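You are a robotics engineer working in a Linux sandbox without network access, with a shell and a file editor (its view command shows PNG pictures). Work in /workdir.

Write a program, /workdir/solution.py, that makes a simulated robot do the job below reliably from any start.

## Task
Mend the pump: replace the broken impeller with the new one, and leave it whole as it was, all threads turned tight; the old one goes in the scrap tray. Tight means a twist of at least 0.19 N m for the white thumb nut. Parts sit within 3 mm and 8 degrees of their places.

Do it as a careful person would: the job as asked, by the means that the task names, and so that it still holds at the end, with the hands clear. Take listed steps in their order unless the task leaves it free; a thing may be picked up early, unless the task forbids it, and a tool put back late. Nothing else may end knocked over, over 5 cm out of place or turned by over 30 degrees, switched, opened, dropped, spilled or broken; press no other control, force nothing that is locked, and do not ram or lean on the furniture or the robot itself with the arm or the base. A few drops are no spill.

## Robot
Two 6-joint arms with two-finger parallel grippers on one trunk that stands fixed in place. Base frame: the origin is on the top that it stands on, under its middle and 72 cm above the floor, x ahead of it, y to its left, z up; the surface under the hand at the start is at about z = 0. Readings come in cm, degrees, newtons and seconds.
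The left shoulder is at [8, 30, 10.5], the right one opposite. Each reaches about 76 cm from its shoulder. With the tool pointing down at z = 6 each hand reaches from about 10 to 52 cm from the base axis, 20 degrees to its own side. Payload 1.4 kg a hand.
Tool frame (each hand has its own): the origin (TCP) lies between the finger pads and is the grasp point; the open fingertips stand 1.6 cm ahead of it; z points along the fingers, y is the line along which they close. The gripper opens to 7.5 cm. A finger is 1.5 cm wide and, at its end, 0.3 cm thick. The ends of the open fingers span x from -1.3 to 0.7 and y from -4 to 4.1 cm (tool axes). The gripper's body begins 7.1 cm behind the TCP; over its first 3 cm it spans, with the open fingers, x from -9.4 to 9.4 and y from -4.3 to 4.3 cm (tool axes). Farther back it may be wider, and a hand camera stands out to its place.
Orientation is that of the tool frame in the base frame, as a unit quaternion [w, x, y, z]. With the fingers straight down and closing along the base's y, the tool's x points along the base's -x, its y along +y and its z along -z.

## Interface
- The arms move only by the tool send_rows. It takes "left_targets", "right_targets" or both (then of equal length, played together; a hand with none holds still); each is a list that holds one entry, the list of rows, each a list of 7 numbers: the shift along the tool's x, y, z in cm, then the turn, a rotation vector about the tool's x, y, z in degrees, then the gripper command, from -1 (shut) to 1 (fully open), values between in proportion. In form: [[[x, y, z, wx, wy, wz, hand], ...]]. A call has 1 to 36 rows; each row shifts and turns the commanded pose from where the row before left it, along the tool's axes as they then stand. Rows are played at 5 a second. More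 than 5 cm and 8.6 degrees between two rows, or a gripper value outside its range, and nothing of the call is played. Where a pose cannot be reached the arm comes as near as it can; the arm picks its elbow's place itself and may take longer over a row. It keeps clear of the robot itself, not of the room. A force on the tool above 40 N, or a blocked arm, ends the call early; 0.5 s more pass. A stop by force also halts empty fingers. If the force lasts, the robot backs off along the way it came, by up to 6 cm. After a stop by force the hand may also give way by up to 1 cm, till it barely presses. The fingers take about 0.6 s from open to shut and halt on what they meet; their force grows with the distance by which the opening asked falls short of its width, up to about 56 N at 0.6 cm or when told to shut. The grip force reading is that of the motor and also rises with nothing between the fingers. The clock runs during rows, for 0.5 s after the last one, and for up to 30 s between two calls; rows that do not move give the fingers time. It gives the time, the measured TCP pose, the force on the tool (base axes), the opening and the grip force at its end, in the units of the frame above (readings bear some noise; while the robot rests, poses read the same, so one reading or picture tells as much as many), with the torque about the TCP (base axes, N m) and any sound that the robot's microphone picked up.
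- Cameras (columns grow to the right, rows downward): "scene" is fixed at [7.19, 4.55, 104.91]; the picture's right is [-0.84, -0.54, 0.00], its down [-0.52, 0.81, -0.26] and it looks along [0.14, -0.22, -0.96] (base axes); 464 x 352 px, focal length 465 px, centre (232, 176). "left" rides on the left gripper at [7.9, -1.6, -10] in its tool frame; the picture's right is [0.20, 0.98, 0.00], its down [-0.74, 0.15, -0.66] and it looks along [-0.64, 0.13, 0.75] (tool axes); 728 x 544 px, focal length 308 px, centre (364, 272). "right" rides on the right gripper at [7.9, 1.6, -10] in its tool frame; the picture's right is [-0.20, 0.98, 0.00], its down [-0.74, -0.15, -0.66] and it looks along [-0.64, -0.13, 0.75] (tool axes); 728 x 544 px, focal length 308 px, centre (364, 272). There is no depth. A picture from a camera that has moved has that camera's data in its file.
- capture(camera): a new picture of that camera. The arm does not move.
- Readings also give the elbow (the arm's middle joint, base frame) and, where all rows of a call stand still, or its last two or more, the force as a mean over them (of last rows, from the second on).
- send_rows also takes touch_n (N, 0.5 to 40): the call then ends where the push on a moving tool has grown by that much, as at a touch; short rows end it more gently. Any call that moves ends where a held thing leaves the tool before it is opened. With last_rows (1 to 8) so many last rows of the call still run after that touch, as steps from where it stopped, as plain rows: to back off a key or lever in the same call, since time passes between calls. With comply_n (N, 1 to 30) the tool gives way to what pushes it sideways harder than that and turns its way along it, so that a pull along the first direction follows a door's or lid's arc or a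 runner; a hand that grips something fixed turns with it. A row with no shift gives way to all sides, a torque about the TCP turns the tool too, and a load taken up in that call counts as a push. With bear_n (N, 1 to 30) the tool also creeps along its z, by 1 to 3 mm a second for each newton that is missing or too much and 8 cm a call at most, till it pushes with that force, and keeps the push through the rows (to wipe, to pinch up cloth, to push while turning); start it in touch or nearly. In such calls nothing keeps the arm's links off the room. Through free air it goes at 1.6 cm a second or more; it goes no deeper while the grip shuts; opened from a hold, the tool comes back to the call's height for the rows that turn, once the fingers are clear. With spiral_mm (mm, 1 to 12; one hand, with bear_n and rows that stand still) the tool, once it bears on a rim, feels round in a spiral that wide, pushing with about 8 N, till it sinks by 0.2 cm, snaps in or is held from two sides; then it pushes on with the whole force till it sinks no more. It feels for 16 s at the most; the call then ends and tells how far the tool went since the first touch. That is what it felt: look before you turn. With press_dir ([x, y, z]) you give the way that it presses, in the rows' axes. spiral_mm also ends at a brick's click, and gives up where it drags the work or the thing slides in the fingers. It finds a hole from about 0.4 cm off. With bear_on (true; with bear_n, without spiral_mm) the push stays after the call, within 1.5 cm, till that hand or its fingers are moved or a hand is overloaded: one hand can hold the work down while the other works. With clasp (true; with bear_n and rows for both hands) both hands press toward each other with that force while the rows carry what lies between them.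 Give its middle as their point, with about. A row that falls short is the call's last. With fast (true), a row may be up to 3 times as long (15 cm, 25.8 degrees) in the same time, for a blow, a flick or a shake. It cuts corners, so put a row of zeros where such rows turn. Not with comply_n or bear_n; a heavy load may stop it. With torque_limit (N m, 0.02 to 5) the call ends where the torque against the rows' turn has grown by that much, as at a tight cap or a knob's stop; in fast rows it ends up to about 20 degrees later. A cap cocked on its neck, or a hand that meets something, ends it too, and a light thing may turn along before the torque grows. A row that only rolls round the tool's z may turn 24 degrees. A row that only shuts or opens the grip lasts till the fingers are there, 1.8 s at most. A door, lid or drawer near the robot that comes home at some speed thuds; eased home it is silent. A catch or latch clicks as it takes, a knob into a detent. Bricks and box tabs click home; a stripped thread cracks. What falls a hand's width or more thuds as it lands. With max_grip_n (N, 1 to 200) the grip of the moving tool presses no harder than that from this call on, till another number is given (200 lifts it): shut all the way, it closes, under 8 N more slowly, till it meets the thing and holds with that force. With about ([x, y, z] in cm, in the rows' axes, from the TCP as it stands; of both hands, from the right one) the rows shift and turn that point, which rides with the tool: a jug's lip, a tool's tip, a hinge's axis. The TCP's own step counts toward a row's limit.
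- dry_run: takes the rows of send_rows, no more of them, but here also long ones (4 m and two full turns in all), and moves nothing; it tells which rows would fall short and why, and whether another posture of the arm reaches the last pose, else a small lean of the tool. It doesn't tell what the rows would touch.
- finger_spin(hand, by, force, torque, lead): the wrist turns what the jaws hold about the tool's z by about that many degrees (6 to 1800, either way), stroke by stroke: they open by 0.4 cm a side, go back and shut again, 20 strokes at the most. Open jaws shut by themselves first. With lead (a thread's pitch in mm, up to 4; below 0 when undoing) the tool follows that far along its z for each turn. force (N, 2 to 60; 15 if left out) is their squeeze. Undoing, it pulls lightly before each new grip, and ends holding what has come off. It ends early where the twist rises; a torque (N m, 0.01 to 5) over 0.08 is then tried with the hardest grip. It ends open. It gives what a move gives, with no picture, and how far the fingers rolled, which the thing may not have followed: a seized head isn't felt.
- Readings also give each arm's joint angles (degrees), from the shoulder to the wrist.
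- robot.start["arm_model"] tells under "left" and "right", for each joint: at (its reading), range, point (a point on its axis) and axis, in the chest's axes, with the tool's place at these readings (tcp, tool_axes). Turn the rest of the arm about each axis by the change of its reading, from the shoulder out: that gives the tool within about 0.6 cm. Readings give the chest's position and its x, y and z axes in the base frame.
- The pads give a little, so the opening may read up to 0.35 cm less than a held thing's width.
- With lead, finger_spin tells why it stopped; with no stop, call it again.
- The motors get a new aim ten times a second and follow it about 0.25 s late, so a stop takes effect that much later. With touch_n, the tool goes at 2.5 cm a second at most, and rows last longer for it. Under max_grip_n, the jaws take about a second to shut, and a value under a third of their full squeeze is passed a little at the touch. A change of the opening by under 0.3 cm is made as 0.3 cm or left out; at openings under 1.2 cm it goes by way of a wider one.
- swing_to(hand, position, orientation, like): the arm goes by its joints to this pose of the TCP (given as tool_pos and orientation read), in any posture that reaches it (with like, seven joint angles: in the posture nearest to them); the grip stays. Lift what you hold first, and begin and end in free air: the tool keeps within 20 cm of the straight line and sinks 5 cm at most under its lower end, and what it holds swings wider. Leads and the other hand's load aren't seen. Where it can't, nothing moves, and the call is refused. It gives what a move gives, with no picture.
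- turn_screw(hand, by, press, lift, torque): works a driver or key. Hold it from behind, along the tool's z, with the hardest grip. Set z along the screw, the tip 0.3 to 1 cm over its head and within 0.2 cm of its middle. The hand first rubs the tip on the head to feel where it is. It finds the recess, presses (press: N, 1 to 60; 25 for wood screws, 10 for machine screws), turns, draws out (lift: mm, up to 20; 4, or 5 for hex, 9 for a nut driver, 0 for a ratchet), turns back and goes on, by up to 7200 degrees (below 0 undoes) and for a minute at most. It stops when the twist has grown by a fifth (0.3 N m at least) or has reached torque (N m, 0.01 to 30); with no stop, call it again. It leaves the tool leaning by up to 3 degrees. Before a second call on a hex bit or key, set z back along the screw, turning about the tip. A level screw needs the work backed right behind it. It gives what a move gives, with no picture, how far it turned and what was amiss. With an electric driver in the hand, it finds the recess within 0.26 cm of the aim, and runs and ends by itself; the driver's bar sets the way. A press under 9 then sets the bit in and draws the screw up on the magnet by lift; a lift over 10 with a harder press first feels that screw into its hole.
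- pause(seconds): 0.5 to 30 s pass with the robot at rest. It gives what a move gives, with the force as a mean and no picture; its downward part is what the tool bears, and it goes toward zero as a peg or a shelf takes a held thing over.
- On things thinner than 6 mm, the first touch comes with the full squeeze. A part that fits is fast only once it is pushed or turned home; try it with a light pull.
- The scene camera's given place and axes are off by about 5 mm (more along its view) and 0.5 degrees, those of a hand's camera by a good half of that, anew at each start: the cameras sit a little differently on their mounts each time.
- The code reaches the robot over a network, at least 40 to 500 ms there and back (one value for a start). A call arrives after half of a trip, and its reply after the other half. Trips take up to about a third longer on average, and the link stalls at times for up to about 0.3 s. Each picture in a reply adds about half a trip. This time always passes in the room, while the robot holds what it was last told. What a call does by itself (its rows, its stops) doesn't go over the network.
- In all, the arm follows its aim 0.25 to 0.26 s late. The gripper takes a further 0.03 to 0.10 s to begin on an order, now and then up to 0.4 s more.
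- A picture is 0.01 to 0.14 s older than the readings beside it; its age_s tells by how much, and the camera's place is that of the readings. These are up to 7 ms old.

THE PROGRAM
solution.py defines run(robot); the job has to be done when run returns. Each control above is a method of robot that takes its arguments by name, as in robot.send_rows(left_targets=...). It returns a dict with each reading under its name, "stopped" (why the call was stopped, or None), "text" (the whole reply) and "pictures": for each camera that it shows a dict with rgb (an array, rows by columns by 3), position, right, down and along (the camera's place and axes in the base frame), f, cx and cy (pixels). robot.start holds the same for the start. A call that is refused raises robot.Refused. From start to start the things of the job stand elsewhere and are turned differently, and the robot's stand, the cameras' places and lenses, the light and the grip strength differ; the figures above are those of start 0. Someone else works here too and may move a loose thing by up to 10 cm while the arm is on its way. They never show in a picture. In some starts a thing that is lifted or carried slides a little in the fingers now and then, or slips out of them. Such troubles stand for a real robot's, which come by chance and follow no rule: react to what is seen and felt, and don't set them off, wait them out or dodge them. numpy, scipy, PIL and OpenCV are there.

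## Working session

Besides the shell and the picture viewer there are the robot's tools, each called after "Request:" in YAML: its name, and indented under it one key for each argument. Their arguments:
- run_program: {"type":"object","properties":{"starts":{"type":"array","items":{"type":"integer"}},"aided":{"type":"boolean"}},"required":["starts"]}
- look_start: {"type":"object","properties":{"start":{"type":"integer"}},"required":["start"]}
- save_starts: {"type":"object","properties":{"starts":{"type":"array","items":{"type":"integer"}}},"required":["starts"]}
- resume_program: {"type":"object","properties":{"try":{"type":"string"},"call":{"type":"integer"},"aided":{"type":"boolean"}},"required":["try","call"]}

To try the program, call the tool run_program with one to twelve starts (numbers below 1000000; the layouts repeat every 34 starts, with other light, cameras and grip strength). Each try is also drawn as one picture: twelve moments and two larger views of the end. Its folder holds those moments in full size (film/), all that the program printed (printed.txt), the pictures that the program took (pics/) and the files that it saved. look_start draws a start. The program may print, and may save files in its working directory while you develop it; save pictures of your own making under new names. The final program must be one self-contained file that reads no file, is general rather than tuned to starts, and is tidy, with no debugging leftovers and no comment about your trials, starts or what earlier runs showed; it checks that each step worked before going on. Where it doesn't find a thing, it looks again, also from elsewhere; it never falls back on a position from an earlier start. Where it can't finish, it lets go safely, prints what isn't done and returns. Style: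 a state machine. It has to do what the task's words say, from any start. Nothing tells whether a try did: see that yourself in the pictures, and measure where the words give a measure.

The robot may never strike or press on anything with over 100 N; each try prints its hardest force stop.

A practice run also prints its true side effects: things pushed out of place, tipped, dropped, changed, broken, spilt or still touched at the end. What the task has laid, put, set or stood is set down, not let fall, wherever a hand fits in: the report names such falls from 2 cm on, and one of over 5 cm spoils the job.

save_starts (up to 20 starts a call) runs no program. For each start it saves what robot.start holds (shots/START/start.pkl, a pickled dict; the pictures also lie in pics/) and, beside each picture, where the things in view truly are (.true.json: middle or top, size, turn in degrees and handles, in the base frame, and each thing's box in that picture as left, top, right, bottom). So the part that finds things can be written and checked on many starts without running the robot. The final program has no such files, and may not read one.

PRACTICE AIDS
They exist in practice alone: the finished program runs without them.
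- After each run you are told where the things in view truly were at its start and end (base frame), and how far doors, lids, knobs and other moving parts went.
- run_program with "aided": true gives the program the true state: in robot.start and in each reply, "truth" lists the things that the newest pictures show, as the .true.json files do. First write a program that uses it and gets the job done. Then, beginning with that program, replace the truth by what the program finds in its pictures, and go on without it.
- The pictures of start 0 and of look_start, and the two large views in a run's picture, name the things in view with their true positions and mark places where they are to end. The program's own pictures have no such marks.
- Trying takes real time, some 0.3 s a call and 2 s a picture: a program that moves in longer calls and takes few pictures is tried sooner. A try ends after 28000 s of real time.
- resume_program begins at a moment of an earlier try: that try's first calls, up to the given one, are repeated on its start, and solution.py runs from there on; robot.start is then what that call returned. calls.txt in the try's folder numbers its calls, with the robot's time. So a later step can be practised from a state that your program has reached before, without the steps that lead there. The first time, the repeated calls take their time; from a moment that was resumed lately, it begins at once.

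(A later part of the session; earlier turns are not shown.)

View /tmp/m.png

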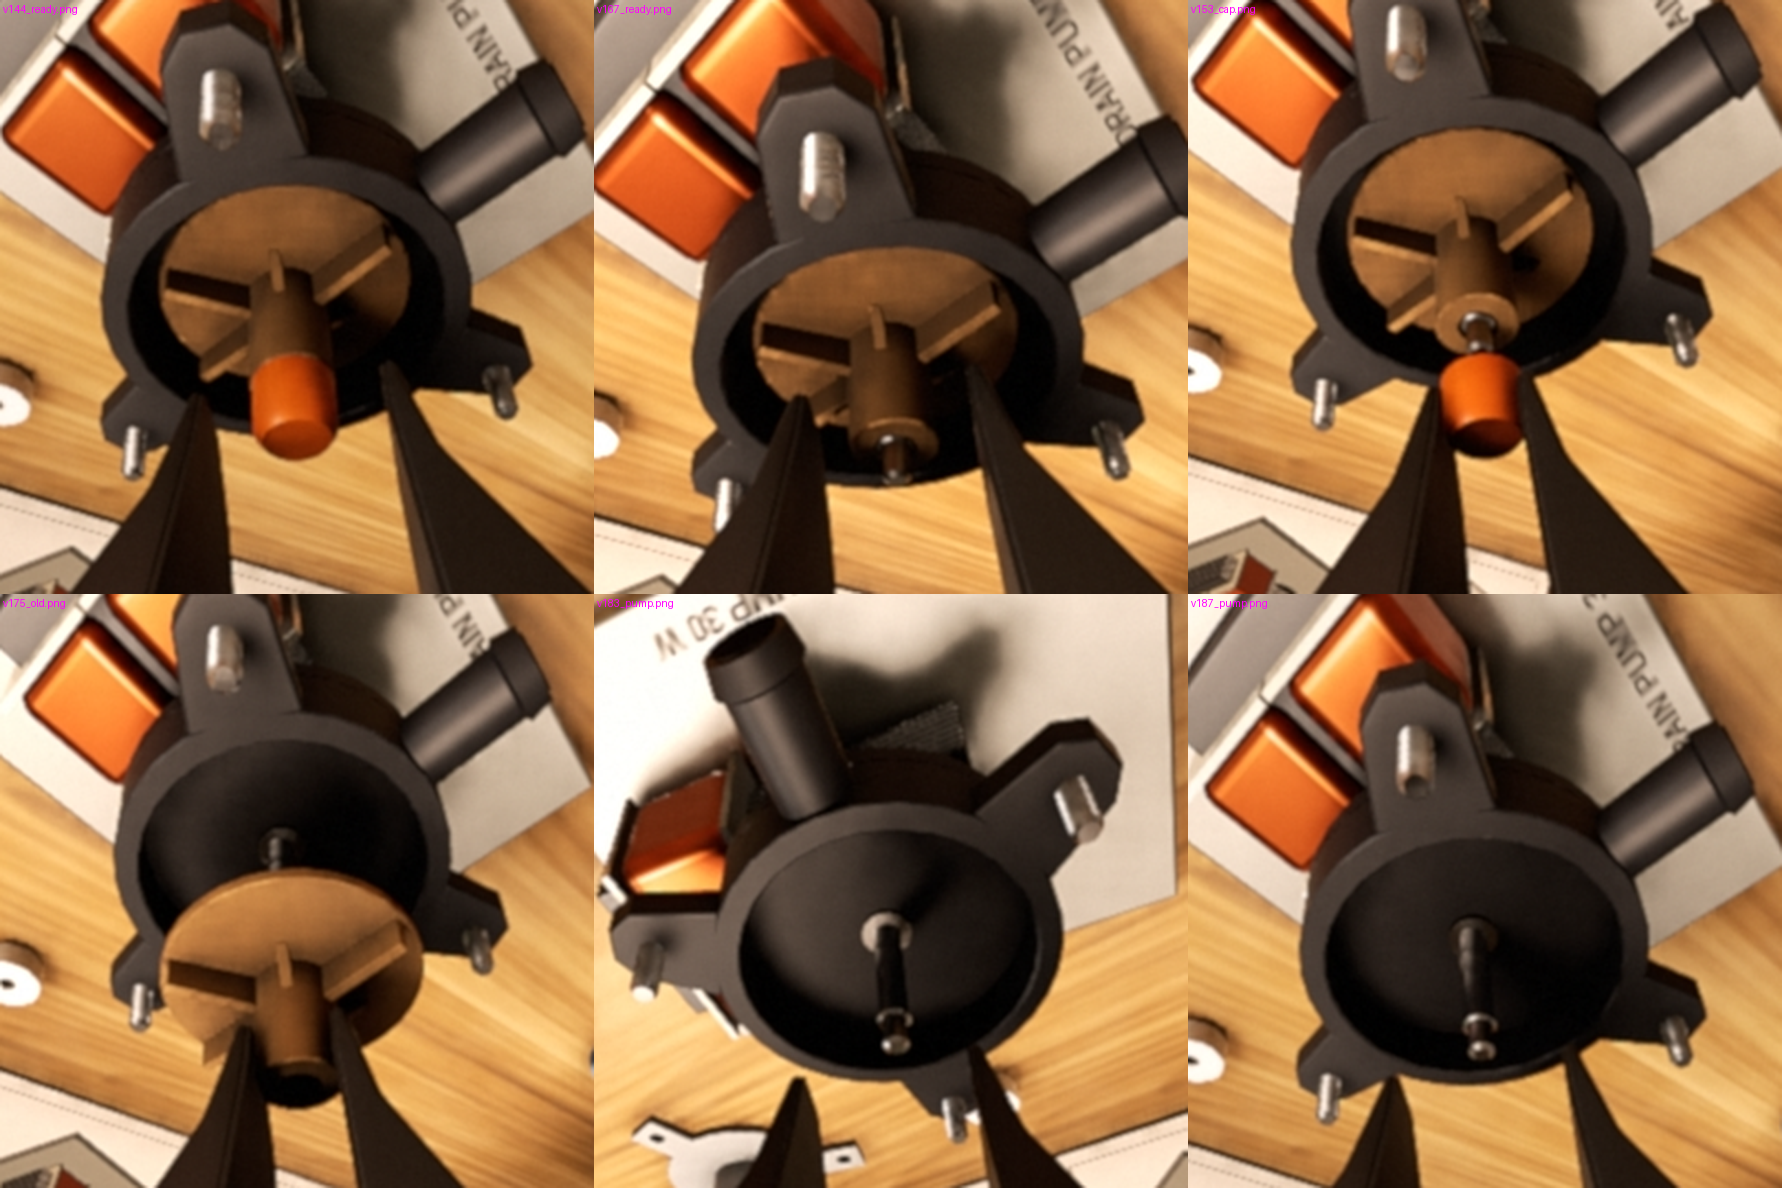

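```bash
cd /workdir; cat build.sh; wc -l src/*.py dev/*.py; ls runs
```

```text
#!/bin/bash
cd /workdir
cat src/a_*.py src/b_*.py src/c_*.py src/d_*.py $(ls src/e_*.py src/f_*.py 2>/dev/null) > dev/core.py
cat dev/core.py > solution.py
if [ $# -gt 0 ]; then cat dev/hook.py >> solution.py; for f in "$@"; do cat dev/$f.py >> solution.py; done; fi
cat dev/core.py dev/hook.py > dev/lib.py
python3 -c "import ast;ast.parse(open('solution.py').read())"
    93 src/a_geometry.py
   274 src/b_vision.py
    55 src/c_shapes.py
   206 src/d_arm.py
   239 src/e_job.py
    18 dev/base.py
     1 dev/blob.py
   867 dev/core.py
    58 dev/hook.py
   925 dev/lib.py
    16 dev/mont.py
    18 dev/ortho.py
    28 dev/pfit.py
     2 dev/res.py
    36 dev/t1.py
    10 dev/t2.py
    52 dev/t3.py
    39 dev/t4.py
    43 dev/t5.py
    36 dev/t6.py
    21 dev/t7.py
    26 dev/t8.py
   102 dev/vis0.py
    13 dev/x1.py
    32 dev/x2.py
    27 dev/x3.py
    50 dev/x4.py
    15 dev/x5.py
    22 dev/x6.py
    28 dev/x7.py
    18 dev/xc.py
  3370 total
002_start1
004_start0
005_start3
006_start3
007_start3
008_start3
009_start3
009_start6
010_start0
010_start3
010_start8
011_start3
012_start3
012_start5
012_start8
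013_start3
013_start5
013_start8
014_start3
```

```bash
cd /workdir; cat src/a_geometry.py src/b_vision.py src/c_shapes.py
```

```text
import cv2
import numpy as np
from scipy.optimize import least_squares
from scipy.spatial.transform import Rotation


# ---------------------------------------------------------------- geometry
# Lengths are in cm, angles in degrees, poses are 4 x 4 matrices.

def pose(position=(0, 0, 0), turn=(0, 0, 0)):
    """The pose with this position and this rotation vector."""
    T = np.eye(4)
    T[:3, :3] = Rotation.from_rotvec(np.radians(turn)).as_matrix()
    T[:3, 3] = position
    return T


def upright(x, y, z, yaw=0.0):
    return pose((x, y, z), (0, 0, yaw))


def inv(T):
    out = np.eye(4)
    out[:3, :3] = T[:3, :3].T
    out[:3, 3] = -T[:3, :3].T @ T[:3, 3]
    return out


def apply(T, points):
    return np.asarray(points, float) @ T[:3, :3].T + T[:3, 3]


def turn_of(T):
    return np.degrees(Rotation.from_matrix(T[:3, :3]).as_rotvec())


def yaw_of(T):
    return float(np.degrees(np.arctan2(T[1, 0] - T[0, 1], T[0, 0] + T[1, 1])))


def tilt_of(T):
    return float(np.degrees(np.arccos(np.clip(T[2, 2], -1, 1))))


def wrap(angle, period=360.0):
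    return (angle + period / 2) % period - period / 2


def bearing(vector):
    return float(np.degrees(np.arctan2(vector[1], vector[0])))


def polar(radius, angle):
    return radius * np.array([np.cos(np.radians(angle)), np.sin(np.radians(angle))])


def shifted(T, shift):
    """T moved along the base's axes."""
    return pose(shift) @ T


def nudged(T, step, about=(0, 0, 0)):
    """T shifted by step[:3] and turned by step[3:], in its own axes, about one of its points."""
    return T @ pose(np.add(about, step[:3]), step[3:]) @ pose(np.negative(about))


def offset(A, B):
    """Shift and turn that take A to B, in A's axes."""
    D = inv(A) @ B
    return np.concatenate([D[:3, 3], turn_of(D)])


def norm(vector):
    return float(np.linalg.norm(vector))


FLIP = pose(turn=(0, 180, 0))


def pointing_down(x, y, z, yaw):
    """A tool pose with the fingers down; the hand's camera looks out along the bearing yaw."""
    return upright(x, y, z, yaw) @ FLIP


# Leaning by 15 degrees keeps the fingers' slanted backs clear of the pump and eases the wrist.
LEANING = pose((-0.38, 0, 1.70), (0, -15, 0)) @ FLIP


def gripping(x, y, z, yaw):
    """A leaning tool pose with the pads round the upright line (x, y) and the tips at height z."""
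    return upright(x, y, z, yaw) @ LEANING


# ---------------------------------------------------------------- outlines in pictures

class Outline:
    """Points and tangents along a thing's edges, and upright cylinders that may hide them."""

    def __init__(self, middle=0.0):
        self.points = np.zeros((0, 3))
        self.tangents = np.zeros((0, 3))
        self.flanks = np.zeros(0)  # how far a point stands aside from its axis, as seen by the eye
        self.names = np.zeros(0, object)
        self.solids = []
        self.middle = np.array([0, 0, middle], float)

    def add(self, name, points, tangents, flanks=0.0):
        self.points = np.vstack([self.points, points])
        self.tangents = np.vstack([self.tangents, tangents])
        self.flanks = np.concatenate([self.flanks, np.zeros(len(points)) + flanks])
        self.names = np.concatenate([self.names, np.full(len(points), name, object)])
        return self

    def ring(self, name, centre, radius, count, arc=(0, 360)):
        a = np.radians(arc[0] + (np.arange(count) + 0.5) / count * (arc[1] - arc[0]))
        rim = np.stack([np.cos(a), np.sin(a), 0 * a], 1)
        return self.add(name, np.add(centre, radius * rim), np.cross([0, 0, 1], rim))

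    def line(self, name, a, b, count, flank=0.0):
        a, b = np.array(a, float), np.array(b, float)
        t = (np.arange(count)[:, None] + 0.5) / count
        return self.add(name, a + t * (b - a), np.tile((b - a) / norm(b - a), (count, 1)), flank)

    def box(self, name, x0, x1, y0, y1, z, spacing, corner=0.0):
        for y in (y0, y1):
            self.line(name, (x0 + corner, y, z), (x1 - corner, y, z), int((x1 - x0) / spacing))
        for x in (x0, x1):
            self.line(name, (x, y0 + corner, z), (x, y1 - corner, z), int((y1 - y0) / spacing))
        return self

    def solid(self, x, y, radius, low, high):
        self.solids.append((x, y, radius, low, high))
        return self

    def pillar(self, name, x, y, radius, low, high, count):
        """An upright cylinder and its two flanks."""
        for flank in (-radius, radius):
            self.line(name, (x, y, low), (x, y, high), count, flank)
        return self.solid(x, y, radius - 0.04, low, high)

    def join(self, other, place, prefix="", edges=True):
        if edges:
            self.add(prefix + other.names, apply(place, other.points), other.tangents @ place[:3, :3].T, other.flanks)
        for x, y, radius, low, high in other.solids:
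            x, y, z = apply(place, (x, y, 0))
            self.solid(x, y, radius, low + z, high + z)
        return self

    def seen_from(self, eye):
        sight = eye[:2] - self.points[:, :2]
        reach = np.maximum(np.linalg.norm(sight, axis=1), 1e-6)
        sine = np.clip(self.flanks / reach, -1, 1)[:, None]
        aside = (sight[:, ::-1] * (-1, 1) * np.sqrt(1 - sine ** 2) + sight * sine) / reach[:, None]
        return self.points + np.pad(aside * self.flanks[:, None], ((0, 0), (0, 1)))


def behind_cylinders(points, eye, solids):
    sight = eye - points
    hidden = np.zeros(len(points), bool)
    flat = sight[:, :2]
    rise = np.maximum(sight[:, 2], 1e-6)
    for x, y, radius, low, high in solids:
        first = np.maximum((low - points[:, 2]) / rise, 0.003)
        last = np.minimum((high - points[:, 2]) / rise, 1.0)
        start = points[:, :2] - (x, y)
        t = -(start * flat).sum(1) / ((flat * flat).sum(1) + 1e-9)
        t = np.clip(t, first, np.maximum(first, last))
        hidden |= (last > first) & (np.linalg.norm(start + t[:, None] * flat, axis=1) < radius)
    return hidden


def behind_fingers(points, eye, gap):
    """Which points (tool axes) the fingers or the gripper's body hide from the eye."""
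    hidden = np.zeros(len(points), bool)
    sight = eye - points
    pieces = [[(0, 0, 1, -6.3), (1, 0, 0, 1.5)]]
    for side in (-1, 1):
        common = [(1, 0, 0, 0.7), (0, -side, 0, 0.05 - gap / 2), (0, 0, 1, 1.7), (-1, 0, 0.95, 2.1)]
        pieces.append(common + [(0, side, 0.2, gap / 2 + 0.66)])
        pieces.append(common + [(0, side, 0.43, gap / 2 + 0.36), (0, 0, 1, -0.8)])
    for planes in pieces:
        planes = np.array(planes, float)
        room = planes[:, 3] - points @ planes[:, :3].T
        rate = sight @ planes[:, :3].T
        t = room / np.where(np.abs(rate) < 1e-9, 1e-9, rate)
        enter = np.where(rate < 0, t, 0).max(1)
        leave = np.where(rate >= 0, t, 1).min(1)
        hidden |= leave > np.maximum(enter, 0) + 0.002
    return hidden


class Fit:
    """Where a thing was found, and the share of its visible outline that lies on edges."""

    def __init__(self, place, names, hits, support):
        self.place, self.names, self.hits, self.support = place, names, hits, support
        self.count = len(hits)
        self.score = float(hits.mean()) if len(hits) else 0.0

    def share(self, prefix):
        chosen = np.array([name.startswith(prefix) for name in self.names], bool)
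        return float(self.hits[chosen].mean()) if chosen.any() else 0.0


class View:
    """A picture with its camera's pose; for a hand's camera also the tool's pose and opening."""

    def __init__(self, picture, camera=None, tool=None, gap=None):
        self.rgb = np.ascontiguousarray(picture["rgb"])
        self.camera = camera_pose(picture) if camera is None else camera
        self.tool, self.gap = tool, gap
        self.f = picture["f"]
        self.centre = np.array([picture["cx"], picture["cy"]]) - 0.5
        self.size = np.array(self.rgb.shape[1::-1])
        self.smooth = cv2.GaussianBlur(self.rgb.astype(np.float32), (0, 0), 0.8)
        toned = 16 * np.sqrt(self.smooth + 12)
        self.gx = cv2.Sobel(toned, cv2.CV_32F, 1, 0) / 8
        self.gy = cv2.Sobel(toned, cv2.CV_32F, 0, 1) / 8
        self.maps = {}

    @property
    def eye(self):
        return self.camera[:3, 3]

    def project(self, points):
        q = (np.asarray(points) - self.eye) @ self.camera[:3, :3]
        return self.centre + self.f * q[..., :2] / np.maximum(q[..., 2:], 0.1)

    def ray(self, pixels):
        q = (np.asarray(pixels, float) - self.centre) / self.f
        return np.concatenate([q, np.ones(q.shape[:-1] + (1,))], -1) @ self.camera[:3, :3].T

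    def on_plane(self, pixels, z):
        ray = self.ray(pixels)
        return self.eye + ray * (z - self.eye[2]) / np.minimum(ray[..., 2:], -1e-3)

    def shows(self, points):
        """Which points lie in the picture and clear of the hand."""
        pixels = self.project(points)
        seen = ((pixels > 3) & (pixels < self.size - 4)).all(1)
        if self.tool is not None:
            back = inv(self.tool)
            seen &= ~behind_fingers(apply(back, points), apply(back, self.eye), self.gap)
        return seen

    def colours(self, points):
        pixels = self.project(points).astype(np.float32).reshape(-1, 1, 2)
        return cv2.remap(self.smooth, pixels, None, cv2.INTER_LINEAR)[:, 0]

    def trace(self, outline, place):
        """The visible points of an outline: their names, places, pixels and normals in the picture."""
        eye = apply(inv(place), self.eye)
        points = outline.seen_from(eye)
        seen = self.shows(apply(place, points)) & ~behind_cylinders(points, eye, outline.solids)
        points = points[seen]
        pixels = self.project(apply(place, points))
        along = self.project(apply(place, points + 0.01 * outline.tangents[seen])) - pixels
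        along /= np.linalg.norm(along, axis=1, keepdims=True) + 1e-12
        return outline.names[seen], points, pixels, along[:, ::-1] * (-1, 1)

    def edge_maps(self, spread):
        """For twelve directions: how clear an edge lies within about spread pixels."""
        if spread not in self.maps:
            xx, yy, xy = ((a * b).mean(2) for a, b in
                          ((self.gx, self.gx), (self.gy, self.gy), (self.gx, self.gy)))
            maps = []
            for angle in np.arange(12) * np.pi / 12:
                c, s = np.float32(np.cos(angle)), np.float32(np.sin(angle))
                across = np.maximum(c * c * xx + 2 * c * s * xy + s * s * yy, 0)
                edge = np.maximum(np.sqrt(across) - 1.5 * np.sqrt(np.maximum(xx + yy - across, 0)), 0)
                edge = cv2.dilate(edge / (edge + 3.5), np.ones((spread, spread), np.uint8))
                maps.append(cv2.GaussianBlur(edge, (0, 0), spread / 2))
            self.maps[spread] = np.array(maps)
        return self.maps[spread]

    def nearest_edges(self, pixels, normals, reach):
        """How far along each normal the likeliest edge lies, and how clear it is (0 to 1)."""
        steps = np.arange(-reach - 0.5, reach + 0.51, 0.5)
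        grid = (pixels[:, None] + steps[:, None] * normals[:, None]).astype(np.float32)
        gx, gy = (cv2.remap(g, grid, None, cv2.INTER_CUBIC) for g in (self.gx, self.gy))
        nx, ny = normals[:, 0, None, None], normals[:, 1, None, None]
        across = np.sqrt(((gx * nx + gy * ny) ** 2).mean(2))
        along = np.sqrt(((gy * nx - gx * ny) ** 2).mean(2))
        mid = across[:, 1:-1]
        peak = (mid >= across[:, :-2]) & (mid > across[:, 2:]) & (mid > 2 * along[:, 1:-1]) & (mid > 1.2)
        merit = peak * mid / (mid + 5) * np.exp(-(steps[1:-1] / reach) ** 2)
        best, rows = merit.argmax(1) + 1, np.arange(len(pixels))
        a, b, c = (across[rows, best + k] for k in (-1, 0, 1))
        between = np.clip(0.5 * (a - c) / (a - 2 * b + c - 1e-9), -1, 1)
        return steps[best] + 0.5 * between, (merit.max(1) > 0) * b / (b + 5)

    def refine(self, outline, place, prior, sigma, reaches=(4, 3, 2, 1.5)):
        """Draw an outline onto the picture's edges; sigma is how far it may lie from the prior."""
        about = pose(outline.middle)
        stiffness = 1 / np.square(sigma)
        small = np.array([1e-3] * 3 + [1e-2] * 3)
        for reach in reaches:
            _, points, pixels, normals = self.trace(outline, place)
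            if len(points) < 8:
                break
            away, weight = self.nearest_edges(pixels, normals, reach)
            goal = pixels + away[:, None] * normals

            def miss(T):
                return ((self.project(apply(T, points)) - goal) * normals).sum(1)

            slope = np.stack([(miss(nudged(place, d, outline.middle)) - miss(place)) / d.sum()
                              for d in np.diag(small)], 1)
            for _ in range(4):
                error = miss(place)
                w = weight / (1 + (error / (0.35 * reach)) ** 2) ** 2
                drift = offset(prior @ about, place @ about)
                step = np.linalg.solve(slope.T @ (slope * w[:, None]) + np.diag(stiffness),
                                       -slope.T @ (w * error) - stiffness * drift)
                place = nudged(place, step, outline.middle)
        return self.judge(outline, place)

    def judge(self, outline, place):
        names, _, pixels, normals = self.trace(outline, place)
        if len(names) < 8:
            return Fit(place, [], np.zeros(0, bool), 0.0)
        away, weight = self.nearest_edges(pixels, normals, 1.5)
        support = float(np.mean(np.sqrt(weight) * np.exp(-(away / 1.0) ** 2)))
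        return Fit(place, names, (weight > 0) & (np.abs(away) < 1.0), support)

    def candidates(self, outline, guesses, reach, spread=3, each=1):
        """Slide the outline over the picture from each guess; the best poses come first."""
        reach, stride = int(reach), 2 if reach > 20 and spread > 2 else 1
        maps = np.pad(self.edge_maps(spread), ((0, 0), (reach, reach), (reach, reach)))
        found = []
        for guess in guesses:
            _, _, pixels, normals = self.trace(outline, guess)
            if len(pixels) < 12:
                continue
            bins = np.round(np.arctan2(normals[:, 1], normals[:, 0]) * 12 / np.pi).astype(int) % 12
            total = sum(maps[k, y:y + 2 * reach + 1:stride, x:x + 2 * reach + 1:stride]
                        for k, (x, y) in zip(bins, np.round(pixels).astype(int))) / len(pixels)
            middle = apply(guess, outline.middle)
            for _ in range(each):
                row, column = np.unravel_index(total.argmax(), total.shape)
                ray = self.ray(self.project(middle) + stride * np.array([column, row]) - reach)
                rise = guess[:3, 2]
                moved = self.eye + ray * ((middle - self.eye) @ rise) / (ray @ rise)
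                found.append((float(total[row, column]), shifted(guess, moved - middle)))
                cv2.circle(total, (int(column), int(row)), 5 // stride + 1, 0, -1)
        return [place for _, place in sorted(found, key=lambda item: -item[0])]

    def find(self, outline, prior, sigma, reach, variants=((0,) * 6,), tries=4, each=1):
        """The best fit of an outline within reach pixels of the prior and its variants."""
        guesses = [nudged(prior, np.array(v, float), outline.middle) for v in variants]
        starts = self.candidates(outline, guesses, reach, each=each)[:tries]
        if 0 < reach < 20:
            starts.append(prior)
        fits = [self.refine(outline, start, prior, sigma) for start in starts]
        return max(fits, key=lambda fit: fit.support, default=self.judge(outline, prior))


def camera_pose(picture):
    axes = np.array([picture["right"], picture["down"], picture["along"]], float).T
    return pose(picture["position"], np.degrees(Rotation.from_matrix(axes).as_rotvec()))


def spread_over(z=(0,), tilt=(0,), yaw=(0,)):
    """Steps for View.find: every mix of these heights, tilts and turns."""
    return [(0, 0, dz, a, b, c) for dz in z for a in tilt for b in tilt for c in yaw]


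# ---------------------------------------------------------------- the shapes of the things
# Each part has its origin under its middle. The pump's origin is on the table, under its shaft.

STUDS = [polar(5.4, angle) for angle in (90, 210, 330)]
MAST_RADIUS = 3.0
COVER_SEAT, NUT_SEAT, CAP_SEAT, IMPELLER_SEAT = 7.9, 8.5, 9.5, 6.5

FINGER_EDGES = [  # of the open right hand, as its camera sees them; the left is its mirror image
    ((0.69, -5.59, -4.08), (0.68, -4.44, -1.36), 21), ((0.60, -4.28, -0.19), (0.62, -3.99, 1.29), 6),
    ((0.46, -4.05, 1.70), (0.59, -3.78, 1.44), 3), ((0.41, -3.74, 1.49), (-0.11, -3.73, 1.45), 3),
    ((-0.60, -3.71, 1.30), (-4.04, -3.92, -2.33), 26), ((-4.76, 3.97, -3.11), (-0.72, 3.76, 1.37), 34),
    ((-0.30, 3.82, 1.65), (0.34, 3.83, 1.63), 3), ((0.59, 3.92, 1.42), (0.54, 4.06, 1.65), 3),
    ((0.54, 4.11, 1.21), (0.55, 4.37, -0.27), 6), ((0.57, 4.62, -1.42), (0.56, 6.04, -4.82), 29)]


def finger_outline(mirror):
    shape = Outline()
    for a, b, count in FINGER_EDGES:
        shape.line("finger", np.multiply(a, (1, mirror, 1)), np.multiply(b, (1, mirror, 1)), count)
    return shape


def nut_outline():
    shape = Outline(1.5).ring("rim", (0, 0, 1.5), 1.26, 36).ring("hole", (0, 0, 1.5), 0.3, 14)
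    return shape.solid(0, 0, 1.22, 0.4, 1.48)


def cover_outline():
    shape = Outline(2.0).ring("disc", (0, 0, 0.58), 4.09, 70)
    shape.ring("spout", (0, 0, 4.2), 1.736, 40).ring("bore", (0, 0, 4.2), 1.382, 40)
    return shape.solid(0, 0, 4.04, 0, 0.56).solid(0, 0, 1.7, 0, 4.15)


def cap_outline():
    return Outline(1.5).ring("rim", (0, 0, 1.5), 0.85, 30).solid(0, 0, 0.82, 0, 1.48)


def impeller_outline():
    return Outline(1.5).ring("disc", (0, 0, 0.3), 2.9, 60)


def body_outline():
    shape = Outline(8.0).box("plate", -8.4, 8.4, -6.67, 6.67, 0.75, 0.45)
    return shape.solid(0, 0, 4.04, 4, 7.85).solid(4.5, 0, 3.2, 0, 5)


def pump_outline(cover=True, nuts=(0, 1, 2)):
    shape = body_outline()
    if cover:
        shape.join(cover_outline(), upright(0, 0, COVER_SEAT), "cover ")
    for k in nuts:
        shape.join(nut_outline(), upright(*STUDS[k], NUT_SEAT), f"nut{k} ")
    return shape
```

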